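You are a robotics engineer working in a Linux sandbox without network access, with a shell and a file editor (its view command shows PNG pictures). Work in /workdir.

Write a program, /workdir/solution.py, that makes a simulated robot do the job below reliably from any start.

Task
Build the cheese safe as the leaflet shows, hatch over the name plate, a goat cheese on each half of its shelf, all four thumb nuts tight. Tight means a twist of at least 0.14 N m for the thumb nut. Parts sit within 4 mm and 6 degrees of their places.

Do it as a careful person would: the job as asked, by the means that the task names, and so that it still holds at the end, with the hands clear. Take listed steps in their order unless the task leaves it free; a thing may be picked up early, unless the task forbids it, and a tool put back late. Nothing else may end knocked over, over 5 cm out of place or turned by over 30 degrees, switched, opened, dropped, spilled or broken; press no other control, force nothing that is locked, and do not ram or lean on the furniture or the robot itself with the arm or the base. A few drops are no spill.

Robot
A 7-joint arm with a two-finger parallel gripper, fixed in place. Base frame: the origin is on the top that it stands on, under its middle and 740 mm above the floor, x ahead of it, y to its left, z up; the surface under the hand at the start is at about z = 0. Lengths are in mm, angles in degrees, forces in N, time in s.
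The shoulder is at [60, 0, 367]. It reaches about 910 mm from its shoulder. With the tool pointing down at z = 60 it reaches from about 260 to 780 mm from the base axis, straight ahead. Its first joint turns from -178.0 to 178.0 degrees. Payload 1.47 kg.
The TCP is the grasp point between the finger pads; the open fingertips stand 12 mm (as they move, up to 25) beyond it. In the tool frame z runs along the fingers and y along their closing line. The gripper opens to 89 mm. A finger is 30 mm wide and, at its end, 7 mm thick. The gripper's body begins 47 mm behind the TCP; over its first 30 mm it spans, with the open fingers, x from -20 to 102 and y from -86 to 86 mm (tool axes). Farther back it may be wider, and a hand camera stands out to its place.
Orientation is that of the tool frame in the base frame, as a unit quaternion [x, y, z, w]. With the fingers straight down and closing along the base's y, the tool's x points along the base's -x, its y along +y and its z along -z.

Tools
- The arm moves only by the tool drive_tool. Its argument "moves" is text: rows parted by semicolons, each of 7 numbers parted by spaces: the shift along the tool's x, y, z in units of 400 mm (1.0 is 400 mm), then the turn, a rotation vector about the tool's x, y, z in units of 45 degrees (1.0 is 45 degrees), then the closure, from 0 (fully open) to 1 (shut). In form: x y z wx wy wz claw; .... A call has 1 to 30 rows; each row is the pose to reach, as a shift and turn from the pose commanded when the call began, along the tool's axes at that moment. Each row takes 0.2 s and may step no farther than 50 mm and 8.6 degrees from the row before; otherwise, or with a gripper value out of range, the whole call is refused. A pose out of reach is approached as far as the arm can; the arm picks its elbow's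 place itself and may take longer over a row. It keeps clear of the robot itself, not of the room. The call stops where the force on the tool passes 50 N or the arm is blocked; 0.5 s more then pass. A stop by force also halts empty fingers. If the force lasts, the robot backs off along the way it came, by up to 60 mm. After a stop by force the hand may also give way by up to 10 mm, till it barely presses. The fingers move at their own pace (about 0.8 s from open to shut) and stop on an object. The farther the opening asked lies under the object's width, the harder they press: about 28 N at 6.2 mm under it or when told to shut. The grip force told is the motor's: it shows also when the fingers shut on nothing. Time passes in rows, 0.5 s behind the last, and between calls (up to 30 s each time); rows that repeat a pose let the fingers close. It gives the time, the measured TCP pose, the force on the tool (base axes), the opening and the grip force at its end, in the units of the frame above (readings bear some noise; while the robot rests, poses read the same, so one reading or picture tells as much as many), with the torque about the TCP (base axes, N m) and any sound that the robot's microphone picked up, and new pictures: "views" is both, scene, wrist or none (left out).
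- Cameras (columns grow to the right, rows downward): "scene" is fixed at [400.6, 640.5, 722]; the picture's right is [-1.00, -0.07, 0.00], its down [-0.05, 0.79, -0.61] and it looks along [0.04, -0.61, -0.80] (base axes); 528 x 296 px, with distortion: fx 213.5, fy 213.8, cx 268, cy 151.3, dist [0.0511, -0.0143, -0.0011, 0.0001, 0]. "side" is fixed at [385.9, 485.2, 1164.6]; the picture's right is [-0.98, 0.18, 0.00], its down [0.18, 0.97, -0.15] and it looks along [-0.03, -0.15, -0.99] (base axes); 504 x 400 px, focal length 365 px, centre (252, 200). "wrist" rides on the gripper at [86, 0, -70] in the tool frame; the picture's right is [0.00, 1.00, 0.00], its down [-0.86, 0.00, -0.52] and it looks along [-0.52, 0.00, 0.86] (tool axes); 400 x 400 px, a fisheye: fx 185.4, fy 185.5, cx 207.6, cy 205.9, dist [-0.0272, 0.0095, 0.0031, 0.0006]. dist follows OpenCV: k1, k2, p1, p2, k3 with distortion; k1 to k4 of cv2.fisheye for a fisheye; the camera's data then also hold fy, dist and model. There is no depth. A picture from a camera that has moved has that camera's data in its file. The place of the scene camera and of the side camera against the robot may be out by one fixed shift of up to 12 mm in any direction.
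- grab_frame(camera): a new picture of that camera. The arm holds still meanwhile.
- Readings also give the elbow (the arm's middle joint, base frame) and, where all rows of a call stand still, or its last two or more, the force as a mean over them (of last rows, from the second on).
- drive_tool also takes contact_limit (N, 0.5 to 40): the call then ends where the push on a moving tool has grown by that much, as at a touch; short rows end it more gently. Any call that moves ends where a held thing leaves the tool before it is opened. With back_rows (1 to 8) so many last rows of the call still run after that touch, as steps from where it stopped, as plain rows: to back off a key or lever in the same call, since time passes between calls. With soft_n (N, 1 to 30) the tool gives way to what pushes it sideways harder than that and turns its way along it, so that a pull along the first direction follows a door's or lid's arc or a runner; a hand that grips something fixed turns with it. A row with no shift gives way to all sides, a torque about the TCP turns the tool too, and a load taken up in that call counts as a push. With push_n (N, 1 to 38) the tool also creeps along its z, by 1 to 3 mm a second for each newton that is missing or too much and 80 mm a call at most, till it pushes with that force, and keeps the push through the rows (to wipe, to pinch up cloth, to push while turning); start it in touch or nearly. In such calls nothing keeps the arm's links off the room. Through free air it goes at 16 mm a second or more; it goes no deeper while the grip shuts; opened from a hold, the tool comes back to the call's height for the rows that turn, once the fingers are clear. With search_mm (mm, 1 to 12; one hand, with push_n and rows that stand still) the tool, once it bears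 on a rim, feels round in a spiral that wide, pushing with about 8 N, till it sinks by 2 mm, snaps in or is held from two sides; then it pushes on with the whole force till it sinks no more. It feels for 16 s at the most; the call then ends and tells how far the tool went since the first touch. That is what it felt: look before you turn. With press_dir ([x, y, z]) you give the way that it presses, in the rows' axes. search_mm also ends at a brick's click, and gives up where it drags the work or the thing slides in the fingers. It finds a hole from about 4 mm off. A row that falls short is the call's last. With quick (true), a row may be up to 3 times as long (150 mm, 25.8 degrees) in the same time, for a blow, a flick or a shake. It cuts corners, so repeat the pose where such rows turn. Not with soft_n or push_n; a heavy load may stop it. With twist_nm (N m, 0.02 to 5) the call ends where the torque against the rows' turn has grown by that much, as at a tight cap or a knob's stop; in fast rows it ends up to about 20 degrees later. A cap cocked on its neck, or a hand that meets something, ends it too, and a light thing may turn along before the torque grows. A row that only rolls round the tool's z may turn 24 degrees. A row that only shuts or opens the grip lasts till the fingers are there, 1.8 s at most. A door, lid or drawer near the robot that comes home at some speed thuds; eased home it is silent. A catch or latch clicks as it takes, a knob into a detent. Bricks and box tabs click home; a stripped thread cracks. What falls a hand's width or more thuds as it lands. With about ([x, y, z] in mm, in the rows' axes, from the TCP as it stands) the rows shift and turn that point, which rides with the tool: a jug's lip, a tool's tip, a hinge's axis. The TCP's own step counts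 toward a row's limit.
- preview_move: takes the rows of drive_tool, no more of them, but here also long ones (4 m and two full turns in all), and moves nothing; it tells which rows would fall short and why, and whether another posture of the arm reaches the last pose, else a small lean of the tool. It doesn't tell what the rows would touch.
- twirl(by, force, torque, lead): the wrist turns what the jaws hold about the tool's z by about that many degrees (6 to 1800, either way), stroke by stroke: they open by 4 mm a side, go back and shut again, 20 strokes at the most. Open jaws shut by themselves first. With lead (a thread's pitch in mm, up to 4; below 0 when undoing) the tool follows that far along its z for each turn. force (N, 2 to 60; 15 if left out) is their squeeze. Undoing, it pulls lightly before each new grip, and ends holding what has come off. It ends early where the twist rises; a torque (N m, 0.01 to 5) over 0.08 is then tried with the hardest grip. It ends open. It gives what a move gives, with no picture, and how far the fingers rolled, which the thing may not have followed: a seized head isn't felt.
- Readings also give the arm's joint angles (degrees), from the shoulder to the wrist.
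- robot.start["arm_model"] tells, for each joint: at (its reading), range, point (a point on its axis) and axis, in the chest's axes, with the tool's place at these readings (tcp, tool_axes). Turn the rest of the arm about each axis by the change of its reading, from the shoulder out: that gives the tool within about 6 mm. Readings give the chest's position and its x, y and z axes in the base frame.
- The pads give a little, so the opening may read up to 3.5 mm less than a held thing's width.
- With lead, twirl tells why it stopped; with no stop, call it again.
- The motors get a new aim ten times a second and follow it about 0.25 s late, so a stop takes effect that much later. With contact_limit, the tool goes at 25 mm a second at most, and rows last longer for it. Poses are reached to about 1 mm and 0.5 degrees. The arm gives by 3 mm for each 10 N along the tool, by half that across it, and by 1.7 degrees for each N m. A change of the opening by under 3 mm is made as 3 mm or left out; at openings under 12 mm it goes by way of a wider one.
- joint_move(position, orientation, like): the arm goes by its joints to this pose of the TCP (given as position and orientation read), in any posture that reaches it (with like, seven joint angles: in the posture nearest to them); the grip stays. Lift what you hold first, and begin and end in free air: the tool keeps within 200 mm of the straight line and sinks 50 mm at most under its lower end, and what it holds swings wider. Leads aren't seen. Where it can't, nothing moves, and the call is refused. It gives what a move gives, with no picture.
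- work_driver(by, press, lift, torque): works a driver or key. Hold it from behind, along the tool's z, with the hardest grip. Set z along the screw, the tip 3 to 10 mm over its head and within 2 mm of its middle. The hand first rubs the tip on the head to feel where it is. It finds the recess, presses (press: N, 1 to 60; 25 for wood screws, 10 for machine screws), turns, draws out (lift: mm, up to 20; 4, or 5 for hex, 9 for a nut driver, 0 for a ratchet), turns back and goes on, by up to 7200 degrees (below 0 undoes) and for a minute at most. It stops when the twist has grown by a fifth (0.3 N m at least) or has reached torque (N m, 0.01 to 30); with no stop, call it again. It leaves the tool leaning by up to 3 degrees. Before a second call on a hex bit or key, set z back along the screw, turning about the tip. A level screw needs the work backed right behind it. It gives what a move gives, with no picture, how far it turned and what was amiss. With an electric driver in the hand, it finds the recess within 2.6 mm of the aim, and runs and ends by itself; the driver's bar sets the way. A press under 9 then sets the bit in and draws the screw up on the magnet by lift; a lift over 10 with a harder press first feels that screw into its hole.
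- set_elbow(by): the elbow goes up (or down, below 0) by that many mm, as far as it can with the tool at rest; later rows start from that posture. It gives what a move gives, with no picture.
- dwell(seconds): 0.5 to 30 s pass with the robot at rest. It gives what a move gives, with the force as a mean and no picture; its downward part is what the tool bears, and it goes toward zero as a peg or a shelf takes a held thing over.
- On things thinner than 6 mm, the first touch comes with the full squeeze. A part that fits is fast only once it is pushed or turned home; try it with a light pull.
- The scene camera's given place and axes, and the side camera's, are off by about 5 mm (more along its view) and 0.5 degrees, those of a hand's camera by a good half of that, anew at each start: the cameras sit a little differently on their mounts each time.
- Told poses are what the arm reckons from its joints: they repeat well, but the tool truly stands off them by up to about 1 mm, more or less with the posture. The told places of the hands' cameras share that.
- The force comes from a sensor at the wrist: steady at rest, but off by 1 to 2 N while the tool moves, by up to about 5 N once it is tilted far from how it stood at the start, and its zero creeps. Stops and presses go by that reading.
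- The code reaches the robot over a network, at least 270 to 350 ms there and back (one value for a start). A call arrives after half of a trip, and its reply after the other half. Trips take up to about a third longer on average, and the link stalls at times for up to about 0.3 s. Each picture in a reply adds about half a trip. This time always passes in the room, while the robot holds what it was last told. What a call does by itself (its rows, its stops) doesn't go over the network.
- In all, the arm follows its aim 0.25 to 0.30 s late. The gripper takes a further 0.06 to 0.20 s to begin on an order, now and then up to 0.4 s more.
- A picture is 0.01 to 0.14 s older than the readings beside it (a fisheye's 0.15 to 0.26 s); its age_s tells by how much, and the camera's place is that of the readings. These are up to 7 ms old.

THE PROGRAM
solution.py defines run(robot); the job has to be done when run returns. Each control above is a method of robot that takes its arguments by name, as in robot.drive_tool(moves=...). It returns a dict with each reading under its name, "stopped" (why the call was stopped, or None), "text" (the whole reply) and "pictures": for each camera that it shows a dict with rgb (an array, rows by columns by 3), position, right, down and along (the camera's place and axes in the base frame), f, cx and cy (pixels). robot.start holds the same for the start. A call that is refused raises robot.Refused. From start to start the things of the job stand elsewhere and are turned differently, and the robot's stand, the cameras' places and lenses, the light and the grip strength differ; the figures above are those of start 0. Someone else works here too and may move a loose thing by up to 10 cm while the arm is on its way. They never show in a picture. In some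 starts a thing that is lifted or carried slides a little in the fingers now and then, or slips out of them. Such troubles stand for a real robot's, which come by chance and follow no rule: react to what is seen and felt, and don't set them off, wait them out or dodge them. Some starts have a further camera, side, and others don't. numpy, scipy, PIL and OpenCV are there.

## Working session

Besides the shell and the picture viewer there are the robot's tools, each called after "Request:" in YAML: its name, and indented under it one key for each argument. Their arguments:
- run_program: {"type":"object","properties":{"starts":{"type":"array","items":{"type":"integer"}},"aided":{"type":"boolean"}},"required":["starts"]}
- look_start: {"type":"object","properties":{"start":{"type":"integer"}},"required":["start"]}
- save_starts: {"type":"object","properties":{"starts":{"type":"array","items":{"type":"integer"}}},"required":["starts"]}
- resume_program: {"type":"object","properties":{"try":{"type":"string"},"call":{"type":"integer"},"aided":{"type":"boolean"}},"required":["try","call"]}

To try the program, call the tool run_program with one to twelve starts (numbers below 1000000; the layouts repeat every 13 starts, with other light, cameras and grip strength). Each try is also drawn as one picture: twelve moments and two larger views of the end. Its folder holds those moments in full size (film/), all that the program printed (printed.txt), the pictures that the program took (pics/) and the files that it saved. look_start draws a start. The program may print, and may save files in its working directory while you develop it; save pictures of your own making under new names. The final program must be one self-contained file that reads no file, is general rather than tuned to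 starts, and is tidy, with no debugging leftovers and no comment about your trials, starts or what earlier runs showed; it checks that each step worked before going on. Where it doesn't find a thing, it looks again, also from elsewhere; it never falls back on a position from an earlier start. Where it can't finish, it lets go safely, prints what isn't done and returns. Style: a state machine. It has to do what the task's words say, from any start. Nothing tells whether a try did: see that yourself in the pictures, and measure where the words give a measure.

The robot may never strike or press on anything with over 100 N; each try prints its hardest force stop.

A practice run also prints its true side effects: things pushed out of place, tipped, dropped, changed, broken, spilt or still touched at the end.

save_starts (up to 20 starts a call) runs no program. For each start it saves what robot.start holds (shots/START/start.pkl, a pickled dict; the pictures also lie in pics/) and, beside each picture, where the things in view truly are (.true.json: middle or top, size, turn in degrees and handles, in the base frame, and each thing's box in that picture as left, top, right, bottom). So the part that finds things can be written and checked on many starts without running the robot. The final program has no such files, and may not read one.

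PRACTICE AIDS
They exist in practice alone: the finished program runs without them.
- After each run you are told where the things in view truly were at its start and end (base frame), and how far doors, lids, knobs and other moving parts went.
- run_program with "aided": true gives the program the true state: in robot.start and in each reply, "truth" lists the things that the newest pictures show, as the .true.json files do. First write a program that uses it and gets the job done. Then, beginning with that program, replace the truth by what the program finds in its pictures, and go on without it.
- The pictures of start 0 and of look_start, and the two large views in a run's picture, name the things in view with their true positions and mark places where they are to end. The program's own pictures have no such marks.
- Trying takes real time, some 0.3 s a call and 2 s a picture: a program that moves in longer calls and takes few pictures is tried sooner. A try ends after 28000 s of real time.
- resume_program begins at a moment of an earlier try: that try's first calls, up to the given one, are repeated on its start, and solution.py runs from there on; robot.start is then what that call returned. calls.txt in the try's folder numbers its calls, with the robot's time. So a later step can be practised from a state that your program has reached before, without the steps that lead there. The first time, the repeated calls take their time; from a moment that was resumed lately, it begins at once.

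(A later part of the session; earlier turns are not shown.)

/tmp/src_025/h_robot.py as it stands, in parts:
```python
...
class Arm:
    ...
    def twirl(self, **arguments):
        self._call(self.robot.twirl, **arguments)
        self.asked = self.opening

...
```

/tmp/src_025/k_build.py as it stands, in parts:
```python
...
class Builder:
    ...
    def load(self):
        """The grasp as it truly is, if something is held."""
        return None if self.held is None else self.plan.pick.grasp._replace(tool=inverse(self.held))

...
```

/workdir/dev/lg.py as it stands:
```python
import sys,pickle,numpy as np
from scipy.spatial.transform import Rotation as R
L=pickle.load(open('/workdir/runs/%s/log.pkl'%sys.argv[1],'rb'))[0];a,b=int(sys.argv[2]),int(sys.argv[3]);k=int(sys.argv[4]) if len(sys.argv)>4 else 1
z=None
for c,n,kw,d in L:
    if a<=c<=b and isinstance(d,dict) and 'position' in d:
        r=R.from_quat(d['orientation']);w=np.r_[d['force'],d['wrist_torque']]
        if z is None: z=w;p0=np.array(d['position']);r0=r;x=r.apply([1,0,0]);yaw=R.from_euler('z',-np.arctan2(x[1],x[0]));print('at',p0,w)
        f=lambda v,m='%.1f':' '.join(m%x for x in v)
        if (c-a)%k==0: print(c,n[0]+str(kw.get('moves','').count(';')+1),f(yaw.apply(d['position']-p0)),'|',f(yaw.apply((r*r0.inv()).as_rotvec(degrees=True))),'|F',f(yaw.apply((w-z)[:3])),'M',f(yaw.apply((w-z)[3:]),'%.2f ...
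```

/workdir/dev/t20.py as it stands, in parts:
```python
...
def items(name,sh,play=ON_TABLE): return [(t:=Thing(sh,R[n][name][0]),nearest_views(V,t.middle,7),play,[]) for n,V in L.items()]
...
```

```bash
cd /workdir; python - <<'E'
import pickle,glob,re,numpy as np
L=pickle.load(open('runs/025_start67/log.pkl','rb'))[0]
for c,n,kw,d in L:
    if c==1378: print(kw['moves'][-120:]);print(d['text'][:700])
L=pickle.load(open('runs/025_start69/log.pkl','rb'))[0]
for c,n,kw,d in L:
    if c in(1416,1417,1418): print(kw);print(d['text'][:900]);print(d.keys())
for f in sorted(glob.glob('runs/025_*/trace.txt')):
    t=open(f).read()
    for m in re.finditer(r'TIGHTEN.*?(?=RELEASE|RECOVER)',t,re.S):
        s=m.group(0);print(f[9:16],re.findall(r'twirl (\d+)',s),[x.split()[-1] for x in re.findall(r'twist [\d.]+ \(([^)]*)\)',s)],re.findall(r'stopped twirl (.{25})',s))
    print(re.findall(r'grip 19[\d.]* ([\d.]+)',t))
E
```

```text
06089 -0.339908 0.000000 -0.000000 0.000000 0.775028; -0.294067 -0.006792 -0.374187 0.000000 -0.000000 0.000000 0.775028
clock: 2193.2
position: [370.2, 410.6, 244.1]
orientation: [0.847, 0.354, -0.371, 0.144]
force: [-0.4, 0.1, -2.9]
wrist_torque: [-0.24, 0.18, 0.02]
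opening: 20.0
finger_force: 0.1
joint angles: [49.5, 72.1, 3.6, 20.7, 3.4, 133.7, 8.0]
elbow: [249.1, 226.0, 407.0]
out of reach, approached as far as the arm can: row 11 (row 11: the arm is stretched; short by 11.0 mm and 0.0 degrees)
joints allow a turn about the tool's z of: [170.0, -190.0]
chest position: [0.1, 0.3, 367.0]
chest axes: [[1.0, 0.0, 0.0], [0.0, 1.0, 0.0], [0.0, 0.0, 1.0]]
{'by': 1800, 'force': 20, 'torque': 0.2, 'lead': 1.0}
clock: 2431.8
position: [554.3, 246.8, 205.4]
orientation: [0.923, 0.384, -0.009, -0.001]
force: [-0.1, 0.0, -0.3]
mean force: [-0.22, 0.02, -0.27]
wrist_torque: [0.0, -0.02, 0.01]
opening: 28.3
finger_force: 0.0
joint angles: [13.8, 24.8, 14.2, 105.5, -7.3, 51.6, -13.8]
elbow: [221.1, 53.0, 611.9]
chest position: [-0.0, 0.1, 367.0]
chest axes: [[1.0, 0.0, 0.0], [0.0, 1.0, 0.0], [0.0, 0.0, 1.0]]
fingers rolled: 748.0
strokes: 7
stopped: the twist at the wrist rose to the torque asked for
dict_keys(['stopped', 'text', 'clock', 'position', 'orientation', 'force', 'mean force', 'wrist_torque', 'opening', 'finger_force', 'joint angles', 'elbow', 'chest position', 'chest axes', 'fingers rolled', 'strokes', 'truth'])
{'moves': '-0.000000 -0.000000 0.000000 -0.000000 -0.000000 -0.000000 1.000000'}
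clock: 2433.2
position: [554.3, 246.8, 205.4]
orientation: [0.923, 0.384, -0.009, -0.001]
force: [0.2, 0.0, -0.2]
mean force: [-0.12, 0.02, -0.26]
wrist_torque: [0.03, 0.06, 0.06]
opening: 18.9
finger_force: 28.0
joint angles: [13.8, 24.8, 14.2, 105.5, -7.3, 51.6, -13.8]
elbow: [221.1, 53.0, 611.9]
joints allow a turn about the tool's z of: [200.0, -190.0]
chest position: [-0.0, 0.1, 367.0]
chest axes: [[1.0, 0.0, 0.0], [0.0, 1.0, 0.0], [0.0, 0.0, 1.0]]
dict_keys(['stopped', 'text', 'clock', 'position', 'orientation', 'force', 'mean force', 'wrist_torque', 'opening', 'finger_force', 'joint angles', 'elbow', "joints allow a turn about the tool's z of", 'chest position', 'chest axes', 'truth'])
{'moves': '0.000000 -0.000000 0.000000 -0.000000 -0.000000 0.002778 1.000000; 0.000000 -0.000000 0.000000 -0.000000 -0.000000 0.005556 1.000000; -0.000000 -0.000000 0.000000 0.000000 0.000000 0.008333 1.000000; 0.000000 -0.000000 0.000000 0.000000 -0.000000 0.011111 1.000000'}
clock: 2435.0
position: [554.3, 246.8, 205.4]
orientation: [0.924, 0.382, -0.008, -0.001]
force: [0.0, -0.1, -0.3]
wrist_torque: [0.08, 0.01, 0.14]
opening: 18.9
finger_force: 27.7
joint angles: [13.9, 24.8, 14.1, 105.6, -7.3, 51.4, -13.5]
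elbow: [221.1, 53.0, 611.9]
joints allow a turn about the tool's z of: [200.0, -190.0]
chest position: [-0.0, 0.1, 367.0]
chest axes: [[1.0, 0.0, 0.0], [0.0, 1.0, 0.0], [0.0, 0.0, 1.0]]
dict_keys(['stopped', 'text', 'clock', 'position', 'orientation', 'force', 'wrist_torque', 'opening', 'finger_force', 'joint angles', 'elbow', "joints allow a turn about the tool's z of", 'chest position', 'chest axes', 'truth'])
start65 ['1070', '771'] ['0.07', '0.26'] ['the twist at the wrist ro']
start65 ['1100', '745'] ['-0.01', '0.2'] ['the twist at the wrist ro']
start65 ['1070', '746'] ['0.3'] ['the twist at the wrist ro']
start65 ['880', '940', '30'] ['0.12', '0.17', '0.14', '0.23'] ['the twist at the wrist ro']
['28', '27.9', '28.3', '28', '27.5', '27.5', '28.1', '28.7']
start67 ['1080', '746'] ['-0.07', '0.05', '0.14', '0.1', '0.2'] ['the twist at the wrist ro']
start67 ['1080', '746'] ['0.24'] ['the twist at the wrist ro']
start67 ['1070', '797'] ['0', '0.18'] ['the twist at the wrist ro']
start67 ['880', '900', '252'] ['0.15', '0.13', '0.26'] ['the twist at the wrist ro']
['21.5', '21.3', '21.9', '21.9', '21.8', '22.1', '22.3', '21.6', '21.6', '22', '21.6', '21.8', '21.7', '21.7', '21.9']
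[]
start69 ['1080', '748'] ['0.08', '0.01', '0.13', '0.12', '0.17', '0.16', '0.07', '0.17'] ['the twist at the wrist ro']
start69 ['1070', '763'] ['0.18'] ['the twist at the wrist ro']
start69 ['1070', '743'] ['0.18'] ['the twist at the wrist ro']
start69 ['1070', '773'] ['0.07', '0.02', '-0.02', '0.14', '0.11', '0.02', '0.17'] ['the twist at the wrist ro']
['27.9', '27.5', '28.2', '27.9', '28', '27.8', '27.5', '27.9', '28.2', '27.6']
start70 ['1080', '699'] ['0.11', '0.02', '0.03', '0.07', '0.18'] ['the twist at the wrist ro']
start70 ['1110', '723'] ['0.04', '0.22'] ['the twist at the wrist ro']
start70 ['1070', '772'] ['0.25'] ['the twist at the wrist ro']
start70 ['1110', '713'] ['0.1', '0.19'] ['the twist at the wrist ro']
['28.2', '28.2', '28.1', '28.2', '27.7', '28.4', '27.6', '28.3', '28.2']
[]
start72 ['1110', '723'] ['0.21'] ['the twist at the wrist ro']
start72 ['1070', '773'] ['0.12', '0.26'] ['the twist at the wrist ro']
start72 ['1070', '748'] ['0.12', '0.12', '0.07', '-0.05', '0.1', '0.07', '0', '0.11'] ['the twist at the wrist ro']
start72 ['910', '728', '257'] ['0.23'] ['the twist at the wrist ro']
['27.8', '27.7', '27.7', '28', '27.8', '27.8', '27.8', '27.7', '27.8']
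[]
[]
start75 ['1060', '771'] ['0.29'] ['the twist at the wrist ro']
start75 ['890', '951'] ['0.13', '0.19'] ['the twist at the wrist ro']
start75 ['1080', '746'] ['-0.13', '0', '-0.01', '0.04', '-0.08', '0.14', '-0.06', '-0.02'] ['the twist at the wrist ro']
start75 ['1110', '722'] ['0.27'] ['the twist at the wrist ro']
['23.7', '24.1', '24.1', '23.4']
[]
start77 ['930', '900', '297', '232'] ['0.09', '0.12', '0.18'] ['the twist at the wrist ro']
start77 ['1110', '669'] ['0.2'] ['the twist at the wrist ro']
start77 ['1060', '756'] ['0.24'] ['the twist at the wrist ro']
start77 ['900', '890', '40'] ['0.15', '0.22'] ['the twist at the wrist ro']
['26', '25.4', '25.8', '25.8', '26.1']
```

```bash
cd /workdir; python - <<'E'
import pickle,glob,re,numpy as np
from scipy.spatial.transform import Rotation as R
for f in sorted(glob.glob('runs/02[2-5]_*/log.pkl')):
    L=pickle.load(open(f,'rb'))[0]
    for i,(c,n,kw,d) in enumerate(L):
        if n=='twirl' and isinstance(d,dict) and d['stopped']:
            z=np.array(d['wrist_torque']);r0=R.from_quat(d['orientation']);o=[]
            for c2,n2,kw2,d2 in L[i+1:i+11]:
                if d2['opening']>22 : break
                o.append('%.1f:%.2f'%((r0.inv()*R.from_quat(d2['orientation'])).as_rotvec(degrees=True)[2],d2['wrist_torque'][2]-z[2]))
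            print(f[5:16],c,d2['finger_force'],' '.join(o))
E
ls runs/025_start69; grep -i -n "nut" runs/025_start69/printed.txt | head
```

```text
023_start41 841 0.1 0.1:-0.03 1.0:0.23
023_start48 756 0.0 0.0:0.00 1.2:-0.01 3.0:0.01 4.4:0.00 6.0:0.00
023_start49 610 0.1 0.0:0.00 1.6:-0.01 3.0:-0.01 4.5:0.01 5.8:0.00
024_start55 267 0.2 0.0:0.01 0.1:0.16 0.3:0.24
024_start55 434 0.1 0.0:-0.04 0.2:0.17
024_start55 569 0.1 0.1:-0.03 0.2:0.16
024_start57 294 0.0 0.0:-0.04 0.1:0.19
024_start57 425 0.1 0.1:-0.05 0.3:0.17
024_start57 556 0.0 0.0:-0.01 0.3:0.16
024_start57 725 26.3 0.0:0.00 0.2:0.18
024_start58 266 0.0 0.1:-0.05 0.1:-0.02 0.2:0.21
024_start58 514 0.0 0.2:-0.05 0.2:0.17
024_start58 642 0.0 0.0:-0.01 0.2:0.22
024_start61 436 0.1 0.1:-0.04 0.3:0.17
024_start61 595 0.0 0.0:-0.05 0.1:0.18
024_start61 761 0.1 0.1:-0.02 0.1:0.20
024_start62 365 0.0 0.1:-0.04 0.2:0.18
024_start62 620 0.2 0.1:-0.03 0.2:0.16
024_start62 788 0.0 0.1:-0.07 0.1:0.00 0.3:0.27
024_start64 241 0.1 0.0:-0.01 0.2:0.16 0.5:0.23
024_start64 407 0.1 0.1:-0.06 0.4:0.16
024_start64 574 0.1 0.0:0.00 0.0:0.00 0.4:0.19
024_start64 744 23.8 0.0:-0.01 0.2:0.19
025_start65 1648 0.0 0.0:-0.11 -0.1:-0.04 0.3:0.15
025_start65 1765 0.2 0.0:-0.02 -0.1:-0.03 0.2:0.18
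025_start65 1955 0.0 0.0:-0.07 0.2:0.23
025_start65 2072 0.0 -0.2:-0.03 0.3:0.09 0.9:0.14 1.2:0.11 1.7:0.20
025_start67 1685 0.2 0.0:0.03 -0.1:-0.04 0.3:0.08 0.8:0.17 1.4:0.13 1.9:0.23
025_start67 1805 0.1 0.0:-0.02 0.3:0.22
025_start67 1918 0.1 0.0:0.04 -0.1:0.04 0.4:0.22
025_start67 2058 0.0 0.0:-0.03 0.3:0.12 0.8:0.10 1.3:0.23
025_start69 1416 28.1 0.0:0.05 0.3:0.13 0.8:0.06 1.3:0.18 1.6:0.17 2.1:0.22 2.6:0.21 3.2:0.12 3.7:0.22 3.9:0.10
025_start69 1733 0.1 -0.1:-0.06 0.0:0.12
025_start69 2037 0.1 0.0:-0.13 0.2:0.05
025_start69 2157 0.0 0.1:0.08 0.2:0.15 0.8:0.10 1.3:0.06 1.8:0.22 2.1:0.19 2.7:0.10 3.2:0.25
025_start70 1337 0.1 0.0:0.07 0.2:0.18 0.7:0.09 1.1:0.10 1.7:0.14 2.2:0.25
025_start70 1457 0.1 0.1:0.00 -0.1:0.04 0.3:0.22
025_start70 1574 0.1 0.0:-0.05 0.3:0.20
025_start70 1733 0.1 0.1:-0.05 0.0:0.05 0.4:0.14
025_start72 1497 0.0 0.0:-0.03 0.3:0.18
025_start72 1675 0.0 0.0:-0.05 0.1:0.07 0.6:0.21
025_start72 1791 27.8 0.1:0.05 0.3:0.17 0.8:0.17 1.2:0.12 1.6:0.00 2.1:0.15 2.5:0.12 3.1:0.05 3.5:0.16 3.7:0.16
025_start72 1919 0.0 0.1:-0.04 0.1:0.19
025_start75 1403 0.0 0.1:-0.10 0.2:0.19
025_start75 1555 0.0 0.0:-0.03 0.3:0.10 0.5:0.16
025_start75 1671 23.4 0.0:0.09 0.4:-0.04 1.0:0.09 1.4:0.08 1.9:0.13 2.4:0.01 3.0:0.23 3.5:0.03 3.9:0.07 3.9:0.16
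025_start75 1838 0.1 0.1:-0.03 0.2:0.24
025_start77 1355 0.1 0.1:0.01 0.3:0.10 0.6:0.13 1.1:0.19
025_start77 1473 0.1 0.0:-0.05 0.1:0.15
025_start77 1638 0.1 0.0:-0.07 0.1:0.17
025_start77 1754 0.1 0.0:-0.01 0.1:0.14 0.6:0.21
calls.txt
film
film.png
log.pkl
pics
printed.txt
solution.py
st
tag_x1798565396976385252_13630
trace.txt
```

```bash
cd /workdir; python - <<'E'
import pickle
L=pickle.load(open('runs/024_start64/log.pkl','rb'))[0]
for c,n,kw,d in L:
    if 236<=c<=247 and isinstance(d,dict): print(c,n,{k:v for k,v in kw.items() if k!='moves'},d.get('fingers rolled'),d.get('stopped'),[t for t in d.get('truth',[]) if 'nut' in t['name']][:1] if n=='grab_frame' else '')
E
sed -n '238,244p' runs/024_start64/calls.txt | cut -c1-150
cat > solution.py <<'E'
import numpy as np
def run(robot):
    def nut():
        d=robot.grab_frame(camera='wrist');p=np.array(d['position'])
        T=[t for t in d['truth'] if 'nut' in t['name'] and np.linalg.norm(np.array(t.get('centre',t.get('top')))[:2]-p[:2])<20]
        print('   nut',[{k:v for k,v in t.items() if k not in('name','size','box')} for t in T],d['joint angles'][6])
    def roll(a,g=1,n=1):
        return robot.drive_tool(moves='; '.join('0 0 0 0 0 %f %f'%(a/45*(i+1)/n,g) for i in range(n)))
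    def read(k=6):
        v=[roll(0)['wrist_torque'][2]-z for _ in range(k)];return '%.2f+-%.2f'%(np.mean(v),np.std(v))
    def tw(**k):
        d=robot.twirl(**k);print('twirl',k,d['fingers rolled'],d.get('strokes'),d['stopped'],[l for l in d['text'].split('\n') if 'sound' in l]);return d
    d=tw(by=1800,force=20,torque=0.2,lead=1.0);z=d['wrist_torque'][2];nut()
    roll(0);print('shut',read())
    for a in (1,1,2,4,8):
        roll(a,1,4);print('roll',a,read())
    nut()
    for a in (15,15):
        roll(a,1,10);print('roll',a,read())
    nut()
    for q in (0.2,0.3,0.4):
        tw(by=90,force=20,torque=q,lead=1.0);nut()
    roll(0)
    for a in (-1,-1,-2,-4,-8):
        roll(a,1,4);print('roll',a,read())
    nut()
E
```

```text
236 drive_tool {} None None 
237 drive_tool {} None None 
238 drive_tool {} None None 
239 twirl {'by': 1800, 'force': 20, 'torque': 0.2, 'lead': 1.0} 890.0 None 
240 twirl {'by': 1800, 'force': 20, 'torque': 0.2, 'lead': 1.0} 900.0 None 
241 twirl {'by': 1800, 'force': 20, 'torque': 0.2, 'lead': 1.0} 47.0 the twist at the wrist rose to the torque asked for 
242 drive_tool {} None None 
243 drive_tool {} None None 
244 drive_tool {} None None 
245 drive_tool {} None None 
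246 drive_tool {} None None 
247 grab_frame {'camera': 'wrist'} None None []
238 392.2 s drive_tool
239 452.1 s twirl
240 511.9 s twirl
241 534.1 s twirl
242 535.6 s drive_tool
243 537.3 s drive_tool
244 539.0 s drive_tool
```

Request:
resume_program:
  try: "024_start64"
  call: 240
  aided: true

```text
start 64: the program crashed; ended at 535 s after 2 calls; force stops 0; side effects: none; picture: runs/026_start64/film.png
truly, at the start (base frame, mm): slate base middle [421.0, -18.0, 92.0], turned 135.0 degrees; grooved post middle [555.0, 214.0, 73.0], turned -90.0 degrees; grooved post middle [140.0, 429.0, 73.0], turned 46.0 degrees; grooved post middle [70.0, 321.0, 15.0], turned 0.0 degrees; grooved post middle [18.0, 257.0, 73.0], turned 123.0 degrees; short screen middle [425.0, 237.0, 39.0], turned -138.0 degrees; short screen middle [398.0, 267.0, 39.0], turned -138.0 degrees; short screen middle [371.0, 296.0, 39.0], turned -138.0 degrees; short screen middle [344.0, 326.0, 39.0], turned -138.0 degrees; long screen middle [318.0, 356.0, 39.0], turned -138.0 degrees; long screen middle [291.0, 386.0, 39.0], turned -138.0 degrees; sliding hatch middle [264.0, 415.0, 93.0], turned -138.0 degrees; divided shelf middle [789.0, -130.0, 17.0], turned 136.0 degrees; goat cheese middle [587.0, 18.0, 15.0], turned -1.0 degrees; goat cheese middle [651.0, 130.0, 21.0], turned -61.0 degrees; notched roof middle [632.0, -249.0, 22.0], turned 136.0 degrees
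truly, at the end (base frame, mm): slate base middle [421.0, -17.0, 92.0], turned 135.0 degrees; grooved post middle [555.0, 214.0, 73.0], turned -90.0 degrees; grooved post middle [140.0, 429.0, 73.0], turned 46.0 degrees; grooved post middle [70.0, 321.0, 15.0], turned 0.0 degrees; grooved post middle [18.0, 257.0, 73.0], turned 123.0 degrees; short screen middle [425.0, 237.0, 39.0], turned -138.0 degrees; short screen middle [398.0, 267.0, 39.0], turned -138.0 degrees; short screen middle [371.0, 296.0, 39.0], turned -138.0 degrees; short screen middle [344.0, 326.0, 39.0], turned -138.0 degrees; long screen middle [318.0, 356.0, 39.0], turned -138.0 degrees; long screen middle [291.0, 386.0, 39.0], turned -138.0 degrees; sliding hatch middle [264.0, 415.0, 93.0], turned -138.0 degrees; divided shelf middle [789.0, -130.0, 17.0], turned 136.0 degrees; goat cheese middle [657.0, -16.0, 15.0], turned -3.0 degrees; goat cheese middle [651.0, 130.0, 21.0], turned -61.0 degrees; notched roof middle [632.0, -249.0, 22.0], turned 136.0 degrees
twirl {'by': 1800, 'force': 20, 'torque': 0.2, 'lead': 1.0} 47.0 2 the twist at the wrist rose to the torque asked for []
Traceback (most recent call last):
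  File "solution.py", line 13, in run
    d=tw(by=1800,force=20,torque=0.2,lead=1.0);z=d['wrist_torque'][2];nut()
                                                                      ~~~^^
  File "solution.py", line 4, in nut
    d=robot.grab_frame(camera='wrist');p=np.array(d['position'])
                                                  ~^^^^^^^^^^^^
KeyError: 'position'
```

```bash
cd /workdir; python - <<'E'
s=open('solution.py').read()
s=s.replace("p=np.array(d['position'])","p=np.array(robot.start['position'])").replace(",d['joint angles'][6])",")")
s=s.replace("T=[t for t in d['truth'] if 'nut' in t['name'] and np.linalg.norm(np.array(t.get('centre',t.get('top')))[:2]-p[:2])<20]","T=[t for t in d.get('truth',[]) if 'nut' in t['name']]")
open('solution.py','w').write(s)
E
```

```text
(no output)
```

Request:
resume_program:
  try: "024_start64"
  call: 240
  aided: true

```text
start 64: the program ran to its end; ended at 682 s after 103 calls; force stops 0; side effects: safe knob is still touched; picture: runs/027_start64/film.png
truly, at the start (base frame, mm): slate base middle [421.0, -18.0, 92.0], turned 135.0 degrees; grooved post middle [555.0, 214.0, 73.0], turned -90.0 degrees; grooved post middle [140.0, 429.0, 73.0], turned 46.0 degrees; grooved post middle [70.0, 321.0, 15.0], turned 0.0 degrees; grooved post middle [18.0, 257.0, 73.0], turned 123.0 degrees; short screen middle [425.0, 237.0, 39.0], turned -138.0 degrees; short screen middle [398.0, 267.0, 39.0], turned -138.0 degrees; short screen middle [371.0, 296.0, 39.0], turned -138.0 degrees; short screen middle [344.0, 326.0, 39.0], turned -138.0 degrees; long screen middle [318.0, 356.0, 39.0], turned -138.0 degrees; long screen middle [291.0, 386.0, 39.0], turned -138.0 degrees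; sliding hatch middle [264.0, 415.0, 93.0], turned -138.0 degrees; divided shelf middle [789.0, -130.0, 17.0], turned 136.0 degrees; goat cheese middle [587.0, 18.0, 15.0], turned -1.0 degrees; goat cheese middle [651.0, 130.0, 21.0], turned -61.0 degrees; notched roof middle [632.0, -249.0, 22.0], turned 136.0 degrees
truly, at the end (base frame, mm): slate base middle [421.0, -17.0, 92.0], turned 135.0 degrees; grooved post middle [555.0, 214.0, 73.0], turned -90.0 degrees; grooved post middle [140.0, 429.0, 73.0], turned 46.0 degrees; grooved post middle [70.0, 321.0, 15.0], turned 0.0 degrees; grooved post middle [18.0, 257.0, 73.0], turned 123.0 degrees; short screen middle [425.0, 237.0, 39.0], turned -138.0 degrees; short screen middle [398.0, 267.0, 39.0], turned -138.0 degrees; short screen middle [371.0, 296.0, 39.0], turned -138.0 degrees; short screen middle [344.0, 326.0, 39.0], turned -138.0 degrees; long screen middle [318.0, 356.0, 39.0], turned -138.0 degrees; long screen middle [291.0, 386.0, 39.0], turned -138.0 degrees; sliding hatch middle [264.0, 415.0, 93.0], turned -138.0 degrees; divided shelf middle [789.0, -130.0, 17.0], turned 136.0 degrees; goat cheese middle [657.0, -16.0, 15.0], turned -3.0 degrees; goat cheese middle [651.0, 130.0, 21.0], turned -61.0 degrees; notched roof middle [632.0, -249.0, 22.0], turned 136.0 degrees
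twirl {'by': 1800, 'force': 20, 'torque': 0.2, 'lead': 1.0} 47.0 2 the twist at the wrist rose to the torque asked for []
   nut []
shut -0.01+-0.00
roll 1 0.17+-0.03
roll 1 0.16+-0.02
roll 2 0.16+-0.05
roll 4 0.20+-0.02
roll 8 0.13+-0.02
   nut []
roll 15 0.13+-0.02
roll 15 0.13+-0.02
   nut []
twirl {'by': 90, 'force': 20, 'torque': 0.2, 'lead': 1.0} 17.0 2 the twist at the wrist rose to the torque asked for []
   nut []
twirl {'by': 90, 'force': 20, 'torque': 0.3, 'lead': 1.0} 90.0 2 None []
   nut []
twirl {'by': 90, 'force': 20, 'torque': 0.4, 'lead': 1.0} 90.0 2 None []
   nut []
roll -1 -0.05+-0.02
roll -1 -0.10+-0.03
roll -2 -0.14+-0.02
roll -4 -0.13+-0.02
roll -8 -0.08+-0.01
   nut []
```

```bash
cd /workdir; cat > solution.py <<'E'
import numpy as np
def run(robot):
    z=robot.start['wrist_torque'][2]
    def roll(a,g=1,n=1):
        return robot.drive_tool(moves='; '.join('0 0 0 0 0 %f %f'%(a/45*(i+1)/n,g) for i in range(n)))
    def sweep(step,n):
        roll(0);o=[]
        for i in range(n):
            v=[roll(step,1,2)['wrist_torque'][2]-z,roll(0)['wrist_torque'][2]-z]
            o.append('%.0f'%(100*np.mean(v)))
        print('sweep',step,' '.join(o),flush=True)
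    def tw(**k):
        d=robot.twirl(**k);print('twirl',k,d['fingers rolled'],d.get('strokes'),d['stopped'],d['joint angles'][6]);return d
    print(robot.start['joint angles'])
    roll(0,0.68);roll(-60,0.68,6)
    sweep(3,26);sweep(-2,24)
    tw(by=200,force=20,torque=0.2,lead=1.0);sweep(-2,24)
    tw(by=200,force=20,torque=0.3,lead=1.0);sweep(-2,24)
    tw(by=200,force=20,torque=0.12,lead=1.0);sweep(-2,24)
E
```

```text
(no output)
```

Request:
resume_program:
  try: "024_start64"
  call: 240
  aided: true

```text
start 64: the program ran to its end; ended at 858 s after 254 calls; force stops 0; side effects: safe knob is still touched; picture: runs/028_start64/film.png
truly, at the start (base frame, mm): slate base middle [421.0, -18.0, 92.0], turned 135.0 degrees; grooved post middle [555.0, 214.0, 73.0], turned -90.0 degrees; grooved post middle [140.0, 429.0, 73.0], turned 46.0 degrees; grooved post middle [70.0, 321.0, 15.0], turned 0.0 degrees; grooved post middle [18.0, 257.0, 73.0], turned 123.0 degrees; short screen middle [425.0, 237.0, 39.0], turned -138.0 degrees; short screen middle [398.0, 267.0, 39.0], turned -138.0 degrees; short screen middle [371.0, 296.0, 39.0], turned -138.0 degrees; short screen middle [344.0, 326.0, 39.0], turned -138.0 degrees; long screen middle [318.0, 356.0, 39.0], turned -138.0 degrees; long screen middle [291.0, 386.0, 39.0], turned -138.0 degrees; sliding hatch middle [264.0, 415.0, 93.0], turned -138.0 degrees; divided shelf middle [789.0, -130.0, 17.0], turned 136.0 degrees; goat cheese middle [587.0, 18.0, 15.0], turned -1.0 degrees; goat cheese middle [651.0, 130.0, 21.0], turned -61.0 degrees; notched roof middle [632.0, -249.0, 22.0], turned 136.0 degrees
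truly, at the end (base frame, mm): slate base middle [421.0, -17.0, 92.0], turned 135.0 degrees; grooved post middle [555.0, 214.0, 73.0], turned -90.0 degrees; grooved post middle [140.0, 429.0, 73.0], turned 46.0 degrees; grooved post middle [70.0, 321.0, 15.0], turned 0.0 degrees; grooved post middle [18.0, 257.0, 73.0], turned 123.0 degrees; short screen middle [425.0, 237.0, 39.0], turned -138.0 degrees; short screen middle [398.0, 267.0, 39.0], turned -138.0 degrees; short screen middle [371.0, 296.0, 39.0], turned -138.0 degrees; short screen middle [344.0, 326.0, 39.0], turned -138.0 degrees; long screen middle [318.0, 356.0, 39.0], turned -138.0 degrees; long screen middle [291.0, 386.0, 39.0], turned -138.0 degrees; sliding hatch middle [264.0, 415.0, 93.0], turned -138.0 degrees; divided shelf middle [789.0, -130.0, 17.0], turned 136.0 degrees; goat cheese middle [657.0, -16.0, 15.0], turned -3.0 degrees; goat cheese middle [651.0, 130.0, 21.0], turned -61.0 degrees; notched roof middle [632.0, -249.0, 22.0], turned 136.0 degrees
[12.1, 10.0, -16.7, 126.6, 3.2, 43.8, 153.9]
sweep 3 -0 1 0 0 0 0 3 7 7 11 12 10 12 12 17 17 14 17 24 24 23 17 18 15 8 11
sweep -2 -16 -18 -18 -18 -15 -13 -14 -14 -11 -11 -8 -7 -6 -4 -2 -2 -2 -2 -2 -2 -2 -2 -3 -2
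twirl {'by': 200, 'force': 20, 'torque': 0.2, 'lead': 1.0} 33.0 3 the twist at the wrist rose to the torque asked for 1.1
sweep -2 -17 -17 -16 -19 -20 -16 -14 -14 -14 -12 -11 -9 -8 -6 -5 -4 -2 -3 -2 -2 -2 -2 -2 -3
twirl {'by': 200, 'force': 20, 'torque': 0.3, 'lead': 1.0} 58.0 2 the twist at the wrist rose to the torque asked for -26.2
sweep -2 -12 -17 -19 -20 -18 -18 -16 -15 -13 -12 -11 -10 -8 -6 -4 -2 -2 -2 -2 -2 -2 -2 -2 -2
twirl {'by': 200, 'force': 20, 'torque': 0.12, 'lead': 1.0} 21.0 2 the twist at the wrist rose to the torque asked for -43.9
sweep -2 -14 -12 -12 -10 -8 -7 -5 -4 -2 -2 -2 -2 -2 -2 -3 -3 -2 -2 -2 -2 -2 -2 -2 -3
```

```bash
cd /workdir
grep -B9 -A12 "post does not go in" runs/025_start70/trace.txt runs/025_start72/trace.txt -h | cut -c1-130 | grep -v "^[A-Z]"; python dev/lg.py 025_start70 300 347 3| cut -c1-120;  python dev/lg.py 025_start72 120 152 2| cut -c1-120
```

```text
  [145] refused (-29 -18 14 139 129 -17 -37) (-4 -22 5 124 86 9 -60)
  [149] in hand 0.82 (-2.32 0.05 1.2 0.12 0.6 0.74) 30 (0.82 0.53 0.74 0.39 0.32 0.19 0.51 0.27 0.47)
  [149] carrier 0.79 (0.84 0.09 0.05 0.03 0 0.18)
  [151] in hand 0.79 (-2.83 0.21 1.7 0.32 0.77 0.86) 30 (0.79 0.57 0.79 0.43 0.43 0.38 0.18 0.65 0.41)
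  [151] carrier 0.78 (0.02 0.12 -0.07 0.02 0.01 -0.14)
  [180] rest True -3.4 (1.3 0.9 5.3)
  [180] seat False height -3.4 (0.33 -1.23 0.2 -0.29 0.02 -0) (1.3 0.9 5.3)
insert: the post does not go in
  [185] in hand 0.78 (-2.74 0.17 1.83 0.27 1.21 1.23) 30 (0.78 0.5 0.78 0.43 0.32 0.45 0.42 0.65 0.4)
  [185] carrier 0.79 (-0.56 -0.54 -0.18 0.01 0 -0.2)
  [187] in hand 0.75 (-2.2 0.11 1.09 0.13 0.99 1.77) 30 (0.75 0.45 0.75 0.46 0.38 0.4 0.32 0.55 0.41)
  [187] carrier 0.82 (-0.43 0.24 0.01 0.03 0.02 -0.13)
  [214] rest True -1.8 (1 0.7 3.2)
  [214] seat True height -1.8 (1.6 -1.99 0.37 -0.43 0.04 0) (1 0.7 3.2)
  [218] placed post 0.88 (-0.27 -0.31 -1.2 -0.15 0.32 1.28)
at [189.3 142.9  69.8] [-0.5   0.2   0.6   0.   -0.13  0.  ]
300 d19 0.0 0.0 0.0 | 0.0 0.0 0.0 |F 0.0 0.0 0.0 M 0.00 0.00 0.00 45.5 
303 d9 -12.2 -1.0 -37.2 | 0.4 -0.4 -0.1 |F 0.1 0.1 -0.2 M -0.02 0.02 0.01 45.5 
306 d22 -13.6 -2.3 182.1 | 0.7 -0.0 -0.5 |F -0.1 0.0 -1.2 M -0.01 0.04 0.00 29.9 
309 j1 200.0 71.8 224.8 | -65.0 -41.6 -53.5 |F -0.2 0.1 -1.1 M 0.02 0.04 0.09 29.9 
312 d22 241.8 116.7 -29.5 | -71.2 -68.4 -71.9 |F -0.2 -0.3 -0.5 M 0.12 0.03 0.11 29.9 
315 d1 241.3 116.9 -30.6 | -71.2 -68.3 -72.0 |F -0.2 -0.1 -0.5 M 0.12 0.04 0.10 29.9 
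318 d1 241.6 117.0 -34.1 | -71.3 -68.4 -72.0 |F -0.2 0.0 -0.4 M 0.12 0.03 0.11 29.9 
321 d1 241.4 117.0 -37.3 | -71.3 -68.4 -72.0 |F -0.2 -0.2 -0.7 M 0.09 0.04 0.10 29.9 
324 d1 241.6 117.4 -39.0 | -71.3 -68.4 -72.0 |F 0.4 -0.1 1.0 M 0.06 0.06 0.09 29.9 
327 j1 249.5 127.0 145.3 | -47.3 -34.7 -78.6 |F -0.4 0.2 -0.1 M 0.02 -0.04 0.08 46.0 
330 j1 239.1 99.6 162.3 | 0.5 -20.5 -4.2 |F -0.3 0.5 -0.6 M -0.08 -0.02 -0.01 46.0 
333 j1 239.9 99.7 164.4 | -15.8 -16.6 -93.0 |F -0.4 0.0 -0.1 M -0.01 -0.05 -0.01 49.1 
336 d1 240.5 100.9 100.7 | -16.4 -16.7 -92.8 |F -0.4 0.2 -0.2 M -0.04 -0.05 0.00 49.1 
339 d1 240.4 100.1 64.8 | -16.3 -16.6 -92.8 |F -0.3 0.3 -0.2 M -0.06 -0.05 -0.01 29.9 
342 j1 250.2 -375.1 284.5 | -15.8 -16.4 -93.3 |F 0.0 0.2 -0.7 M -0.05 0.02 0.00 29.9 
345 d4 65.2 -552.5 259.4 | -15.3 -16.4 -92.7 |F -0.1 0.7 -1.0 M -0.12 -0.01 0.00 29.9 
at [413.8 234.3 621.4] [-0.4   0.3   0.3   0.06 -0.01 -0.08]
120 j1 0.0 0.0 0.0 | 0.0 0.0 0.0 |F 0.0 0.0 0.0 M 0.00 0.00 0.00 88.8 
122 j1 -102.1 -156.7 -112.2 | 18.4 -7.7 -7.9 |F -0.1 0.0 0.1 M 0.02 0.00 0.00 88.8 
124 j1 5.4 146.8 -303.6 | 19.8 80.8 102.2 |F -0.7 -0.3 -0.1 M 0.02 0.04 0.07 88.8 
128 j1 -60.5 63.8 -383.1 | 40.2 57.8 44.7 |F -0.5 -0.7 0.0 M 0.07 0.03 0.08 48.5 
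130 j1 -79.2 -120.0 -95.8 | 0.6 36.3 -2.2 |F 0.1 -0.1 0.1 M 0.03 -0.00 -0.02 48.5 
132 j1 -341.7 25.6 -122.5 | -0.9 -20.6 -61.6 |F 0.0 -0.2 0.0 M 0.06 -0.07 0.06 48.5 
134 j1 -143.2 213.3 -386.9 | 40.6 -83.1 -105.5 |F -0.7 -0.3 -0.3 M 0.04 0.00 0.08 48.5 
138 d9 -149.8 212.6 -486.3 | 41.1 -82.8 -105.2 |F -0.2 -0.3 -0.2 M 0.04 0.05 0.09 48.5 
140 d1 -149.7 212.5 -486.2 | 41.1 -82.8 -105.2 |F -0.3 -0.3 -0.2 M 0.06 0.03 0.09 30.0 
142 j1 -292.1 75.2 -192.1 | 1.9 -86.5 -81.6 |F -0.2 -0.1 -0.8 M 0.06 -0.02 0.07 30.0 
144 j1 -431.8 155.2 -256.8 | -32.0 -120.1 -86.6 |F -0.2 -0.1 -0.8 M 0.06 -0.04 0.10 30.0 
146 d18 -302.7 -72.5 -1.3 | 2.2 -65.4 -28.0 |F 0.2 0.0 -0.5 M 0.06 -0.04 -0.01 30.0 
148 j1 -329.7 -4.4 -266.1 | 51.7 -71.1 -90.3 |F -0.1 -0.3 -0.8 M 0.06 0.05 0.09 30.0 
150 d4 -330.0 -6.8 -292.2 | 52.1 -70.3 -89.8 |F -0.4 -0.2 -0.8 M 0.05 0.02 0.09 30.0 
152 d1 -331.0 -6.0 -291.4 | 52.7 -70.3 -90.1 |F -0.4 -0.4 -0.8 M 0.06 0.03 0.09 30.0 
```

```bash
cd /workdir; grep -h -A22 "refused" runs/025_start75/trace.txt | cut -c1-150 | head -40; grep -h -B8 -A10 "cannot be taken as" runs/025_start69/trace.txt | cut -c1-150; for f in runs/02[2-5]_*/trace.txt; do grep -H "do not hold\|left the tool\|thud" $f | cut -c6-130; done
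```

```text
  [1281] refused (-108 32 63 158 -2 -11 -19) (-136 50 85 174 2 -31 -68)
  [1282] astray True (-109.7 21.6 49.1 169.2 -49.3 -44 -16.4) (-136 50 85 174 2 -31 -68)
  [1284] refused (-113 38 75 160 -22 -33 -49) (-136 50 85 174 2 -31 -68)
  [1285] astray True (-108.1 21.3 47.2 168.8 -50.6 -44.6 -15) (-136 50 85 174 2 -31 -68)
  [1288] refused (-124 32 74 167 -17 -35 -42) (-136 50 85 174 2 -31 -68)
  [1289] astray True (-109.9 21.8 49.5 169.2 -48.9 -43.9 -16.4) (-136 50 85 174 2 -31 -68)
  [1289] shun (-109.9 21.8 49.5 169.2 -48.9 -43.9 -16.4) (-136 50 85 174 2 -31 -68) True
grasp: the arm cannot swing to where it is wanted
RECOVER call 1289 t 2017 cpu 145
CHOOSE call 1290 t 2018 cpu 145
LOCATE call 1290 t 2018 cpu 146
  [1296] refind nut 0.84 (459.1 -182.7 9.6) (0.9 1.9)
  [1296] plan nut None cost 5.5 (-19.97 0 36.1 0 145 -0) (460 -180 0)
GRASP call 1296 t 2029 cpu 148
  [1301] last look 0.75 (0.4 0.5)
  [1304] grip 18.7 23.8 (0.4 0 0.4 -0.03 0.05 -0.03)
CARRY call 1306 t 2057 cpu 149
INSERT call 1315 t 2078 cpu 149
  [1332] rest True 1 (-0.9 0.4 3.3)
  [1332] seat True height 1.0 (-0.02 0.05 0.02 0.07 0.02 0) (-0.9 0.4 3.3)
RELEASE call 1333 t 2097 cpu 149
LOCATE call 1335 t 2102 cpu 149
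  [1339] refind nut 0.84 (460.4 -179.1 14) (1 60)
  [1339] plan nut front left nut cost 1.0 (0 0 32 180 0 0) (487 -29 175)
GRASP call 1339 t 2106 cpu 150
  [1344] last look 0.85 (0.5 0)
  [1346] centre 185
INSPECT call 1494 t 2545 cpu 149
  [1500] refind nut 0.82 (652.3 325.2 9.5) (1 3.5)
INSPECT call 1500 t 2555 cpu 149
  [1507] refind nut 0.84 (470.7 336.9 9.3) (2.2 7.8)
INSPECT call 1507 t 2571 cpu 150
CHOOSE call 1507 t 2571 cpu 150
LOCATE call 1507 t 2571 cpu 160
  [1511] refind nut 0.79 (476.6 391.3 9) (1.1 3.6)
locate: the nut cannot be taken as it lies
RECOVER call 1511 t 2588 cpu 161
CHOOSE call 1512 t 2590 cpu 161
LOCATE call 1512 t 2590 cpu 174
  [1518] refind nut 0.79 (652.5 325.6 9.2) (0.7 1.1)
locate: the nut cannot be taken as it lies
RECOVER call 1518 t 2613 cpu 175
CHOOSE call 1519 t 2615 cpu 175
no part of this step can be taken
SURVEY call 1519 t 2615 cpu 180
  [1579] leads nut ((0.8 (476 391 9)) (0.83 (652 325 9)) (0.82 (471 337 9)) (0.25 (565 -296 9)) (0.27 (171 -286 9)) (0.03 (469 -292 10)) (0.03 (424 -2
INSPECT call 1579 t 2696 cpu 184
  [1584] refind nut 0.85 (652.3 324.7 9.4) (0.6 0.5)
INSPECT call 1584 t 2706 cpu 184
  [1590] refind nut 0.82 (470.6 337 9.4) (1.7 8.2)
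INSPECT call 1590 t 2717 cpu 185
023_start39/trace.txt:  [610] stopped drive_tool stopped in row 9: the held thing left the tool; the commanded pose is now th
023_start39/trace.txt:grasp: stopped in row 9: the held thing left the tool; the commanded pose is now the measured one
023_start47/trace.txt:  [656] stopped drive_tool stopped in row 22: the held thing left the tool; the commanded pose is now t
023_start47/trace.txt:carry: stopped in row 22: the held thing left the tool; the commanded pose is now the measured one
023_start48/trace.txt:  [756] twirl (345.92 -440.98 223.13) (-39.7 18.9 -18.5 111.4 6.7 51.7 -21.4) (force: [0.6, 0.2, 0.1] m
024_start56/trace.txt:  [313] stopped joint_move the held thing left the tool; the commanded pose is now the measured one
024_start56/trace.txt:carry: the held thing left the tool; the commanded pose is now the measured one
024_start56/trace.txt:  [370] stopped joint_move the held thing left the tool; the commanded pose is now the measured one
024_start56/trace.txt:carry: the held thing left the tool; the commanded pose is now the measured one
024_start58/trace.txt:  [139] stopped drive_tool stopped in row 22: the held thing left the tool; the commanded pose is now t
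024_start58/trace.txt:grasp: stopped in row 22: the held thing left the tool; the commanded pose is now the measured one
024_start59/trace.txt:grasp: the fingers do not hold the cheese
024_start61/trace.txt:  [186] stopped drive_tool stopped in row 7: the held thing left the tool; the commanded pose is now th
024_start61/trace.txt:grasp: stopped in row 7: the held thing left the tool; the commanded pose is now the measured one
024_start62/trace.txt:  [426] stopped drive_tool stopped in row 5: the held thing left the tool; the commanded pose is now th
024_start62/trace.txt:grasp: stopped in row 5: the held thing left the tool; the commanded pose is now the measured one
025_start65/trace.txt:  [1080] stopped drive_tool stopped in row 1: the held thing left the tool; the commanded pose is now t
025_start65/trace.txt:grasp: stopped in row 1: the held thing left the tool; the commanded pose is now the measured one
025_start68/trace.txt:  [717] stopped drive_tool stopped in row 1: the held thing left the tool; the commanded pose is now th
025_start68/trace.txt:grasp: stopped in row 1: the held thing left the tool; the commanded pose is now the measured one
025_start69/trace.txt:  [1614] stopped drive_tool stopped in row 16: the held thing left the tool; the commanded pose is now 
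025_start69/trace.txt:carry: stopped in row 16: the held thing left the tool; the commanded pose is now the measured one
025_start69/trace.txt:  [1796] stopped joint_move the held thing left the tool; the commanded pose is now the measured one
025_start69/trace.txt:carry: the held thing left the tool; the commanded pose is now the measured one
025_start69/trace.txt:  [2182] stopped drive_tool stopped in row 5: the held thing left the tool; the commanded pose is now t
025_start69/trace.txt:grasp: stopped in row 5: the held thing left the tool; the commanded pose is now the measured one
025_start72/trace.txt:  [897] stopped drive_tool stopped in row 1: the held thing left the tool; the commanded pose is now th
025_start72/trace.txt:grasp: stopped in row 1: the held thing left the tool; the commanded pose is now the measured one
025_start72/trace.txt:  [1381] stopped joint_move the held thing left the tool; the commanded pose is now the measured one
025_start72/trace.txt:carry: the held thing left the tool; the commanded pose is now the measured one
025_start72/trace.txt:  [1560] stopped joint_move the held thing left the tool; the commanded pose is now the measured one
025_start72/trace.txt:carry: the held thing left the tool; the commanded pose is now the measured one
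```

```bash
cd /workdir; python - <<'E'
import glob,re
for f in sorted(glob.glob('runs/02[2-5]_*/trace.txt')):
    L=open(f).read().split('\n');plan=''
    for i,l in enumerate(L):
        if '] plan ' in l: plan=l.strip()
        if '] grip ' in l: g=l.strip()[:24]
        if 'stopped' in l and 'left the tool' in l and l.startswith('  ') and 'cheese' not in plan:
            nxt=[x.strip()[:60] for x in L[i+1:i+9] if 'refind' in x or 'lost' in x][:2]
            print(f[5:16],l.strip()[:40],'|',plan[:90],'|',g,'|',nxt)
E
sed -n '/\[2182\]/,+25p' runs/025_start69/trace.txt | cut -c1-120
```

```text
023_start39 [610] stopped drive_tool stopped in row  | [601] plan nut None cost 4.7 (-22.13 -0.25 30.03 -159.39 -0.91 -82.97) (300 420 0) | [608] grip 19.1 27.7 (-0 | ['[619] refind nut 0.6 (258 443.2 8.6) (60.8 9)']
023_start47 [656] stopped drive_tool stopped in row  | [632] plan nut None cost 4.0 (-19.93 0.01 36.04 0.02 145 -0.01) (520 60 0) | [641] grip 19.6 27.9 (0. | ['[666] refind nut 0.45 (530.5 76.4 9.4) (16.3 90.3)', '[670] refind nut 0.57 (531.2 75.7 8.5) (1.6 5.5)']
024_start56 [313] stopped joint_move the held thing  | [303] plan post back left post cost 1.4 (0 0 135 127.28 -127.28 -0) (540 124 21) | [310] grip 30 26.2 (0.5  | ['[320] refind post 0.75 (346.7 77.6 14.8) (30.9 97.3)', '[327] refind post 0.79 (346.8 77.8 15.2) (0.9 1.5)']
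024_start56 [370] stopped joint_move the held thing  | [359] plan post None cost 2.0 (-17.67 -0 14.36 0 70 0) (480 -160 145) | [366] grip 30 26.1 (-0.8 | ['[378] refind post 0.85 (480.2 80.4 15.7) (135.8 166.8)', '[386] refind post 0.8 (480.4 80.6 15.3) (0.2 0.4)']
024_start58 [139] stopped drive_tool stopped in row  | [129] plan nut None cost 4.9 (-20.99 -8.18 14 -77.6 54.34 -54.34) (210 -330 9) | [137] grip 28.8 28.1 (0. | ['[147] refind nut 0.81 (683.2 -23.7 9.5) (152.2 1.3)', '[152] refind nut 0.82 (507.3 170.4 10) (1.2 0.3)']
024_start61 [186] stopped drive_tool stopped in row  | [173] plan nut front left nut cost 1.0 (0 0 32 180 0 0) (347 -451 175) | [184] grip 19.5 20.7 (-0 | ['[195] refind nut 0.82 (97 -457.3 9.5) (15.1 105.7)', '[199] refind nut 0.81 (96.5 -457.4 9.8) (0.6 0.5)']
024_start62 [426] stopped drive_tool stopped in row  | [416] plan nut None cost 5.6 (-19.97 -0 36.1 -0 145 0) (460 -180 0) | [424] grip 18.9 28 (0.2  | ['[440] refind nut 0.82 (459.4 -179.3 9.6) (2.7 1.2)', '[444] refind nut 0.84 (459.2 -179.4 9.8) (0.3 0.7)']
025_start69 [1614] stopped drive_tool stopped in row | [1599] plan nut None cost 5.5 (-21.56 0.01 7.61 0.01 70 -0.02) (-90 430 9) | [1607] grip 19.6 28.2 (0 | ['[1624] refind nut 0.77 (-104.5 424.9 9.4) (7.6 3.7)', '[1628] refind nut 0.76 (-103.9 424.9 9.6) (0.5 1.7)']
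025_start69 [1796] stopped joint_move the held thing | [1785] plan nut None cost 6.2 (-22.19 -0 30.07 -159.66 -0 -83.11) (420 -60 0) | [1792] grip 19.6 28 (-0. | ['[1808] refind nut 0.84 (320.7 -132.5 9.1) (109.3 143.9)']
025_start69 [2182] stopped drive_tool stopped in row | [2173] plan hatch hatch cost 1.3 (0 0 179 0 180 0) (465 258 24) | [2180] grip 10.3 28.1 (0 | ['[2192] refind rack 0.84 (159 354.4 14.8) (0.5 0.3)', '[2196] refind rack 0.76 (158.8 354.7 14.9) (0.4 0.1)']
025_start72 [1381] stopped joint_move the held thing | [1370] plan nut None cost 6.2 (-22.19 -0.01 30.07 -159.65 -0.04 -83.11) (140 440 0) | [1378] grip 18.9 28.3 (0 | ['[1389] refind nut 0.79 (241.6 479.9 9.8) (39.5 84.4)', '[1393] refind nut 0.83 (241.4 479.8 9.7) (0.4 0.8)']
025_start72 [1560] stopped joint_move the held thing | [1548] plan nut None cost 5.1 (-22.19 0 30.07 159.66 -0.01 83.11) (600 -220 0) | [1556] grip 18.9 27.9 (0 | ['[1567] refind nut 0.78 (499.2 -282.8 9.5) (135.5 11)', '[1571] refind nut 0.78 (500.6 -282.3 9.6) (2.1 6.5)']
  [2182] stopped drive_tool stopped in row 5: the held thing left the tool; the commanded pose is now the measured one
grasp: stopped in row 5: the held thing left the tool; the commanded pose is now the measured one
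RECOVER call 2182 t 4270 cpu 301
SEEK call 2185 t 4278 cpu 301
  [2192] refind rack 0.84 (159 354.4 14.8) (0.5 0.3)
CHOOSE call 2192 t 4290 cpu 302
LOCATE call 2192 t 4290 cpu 303
  [2196] refind rack 0.76 (158.8 354.7 14.9) (0.4 0.1)
  [2196] plan hatch hatch cost 1.3 (0 0 179 0 180 0) (465 258 24)
GRASP call 2196 t 4297 cpu 306
  [2200] last look 0.9 (0.3 0.2)
  [2203] grip 10.3 28 (0.1 0.4 0.3 -0.03 0 -0.02)
CARRY call 2205 t 4316 cpu 306
  [2208] carrier 0.74 (-1.44 0.09 -0.17 0.06 0.02 -0.14)
  [2210] carrier 0.72 (0.47 -0.05 0.07 0.01 -0.04 -0.17)
GAUGE call 2211 t 4326 cpu 306
  [2234] gauge (0.79 0 -1.55 0 -0.27 0)
INSERT call 2234 t 4356 cpu 306
  [2312] rest True 0.2 (0.6 -0 6.4)
  [2312] seat True height 0.2 (1.5 2.32 0.11 0.71 0.18 -0.1) (0.6 -0 6.4)
RELEASE call 2313 t 4453 cpu 306
CHECK call 2315 t 4456 cpu 306
  [2316] placed hatch 0.84 (-0.19 -0.26 0.5 -0 -0.05 -0.21)
CHOOSE call 2316 t 4456 cpu 307
RETIRE call 2316 t 4456 cpu 307
the cheese safe is built
```

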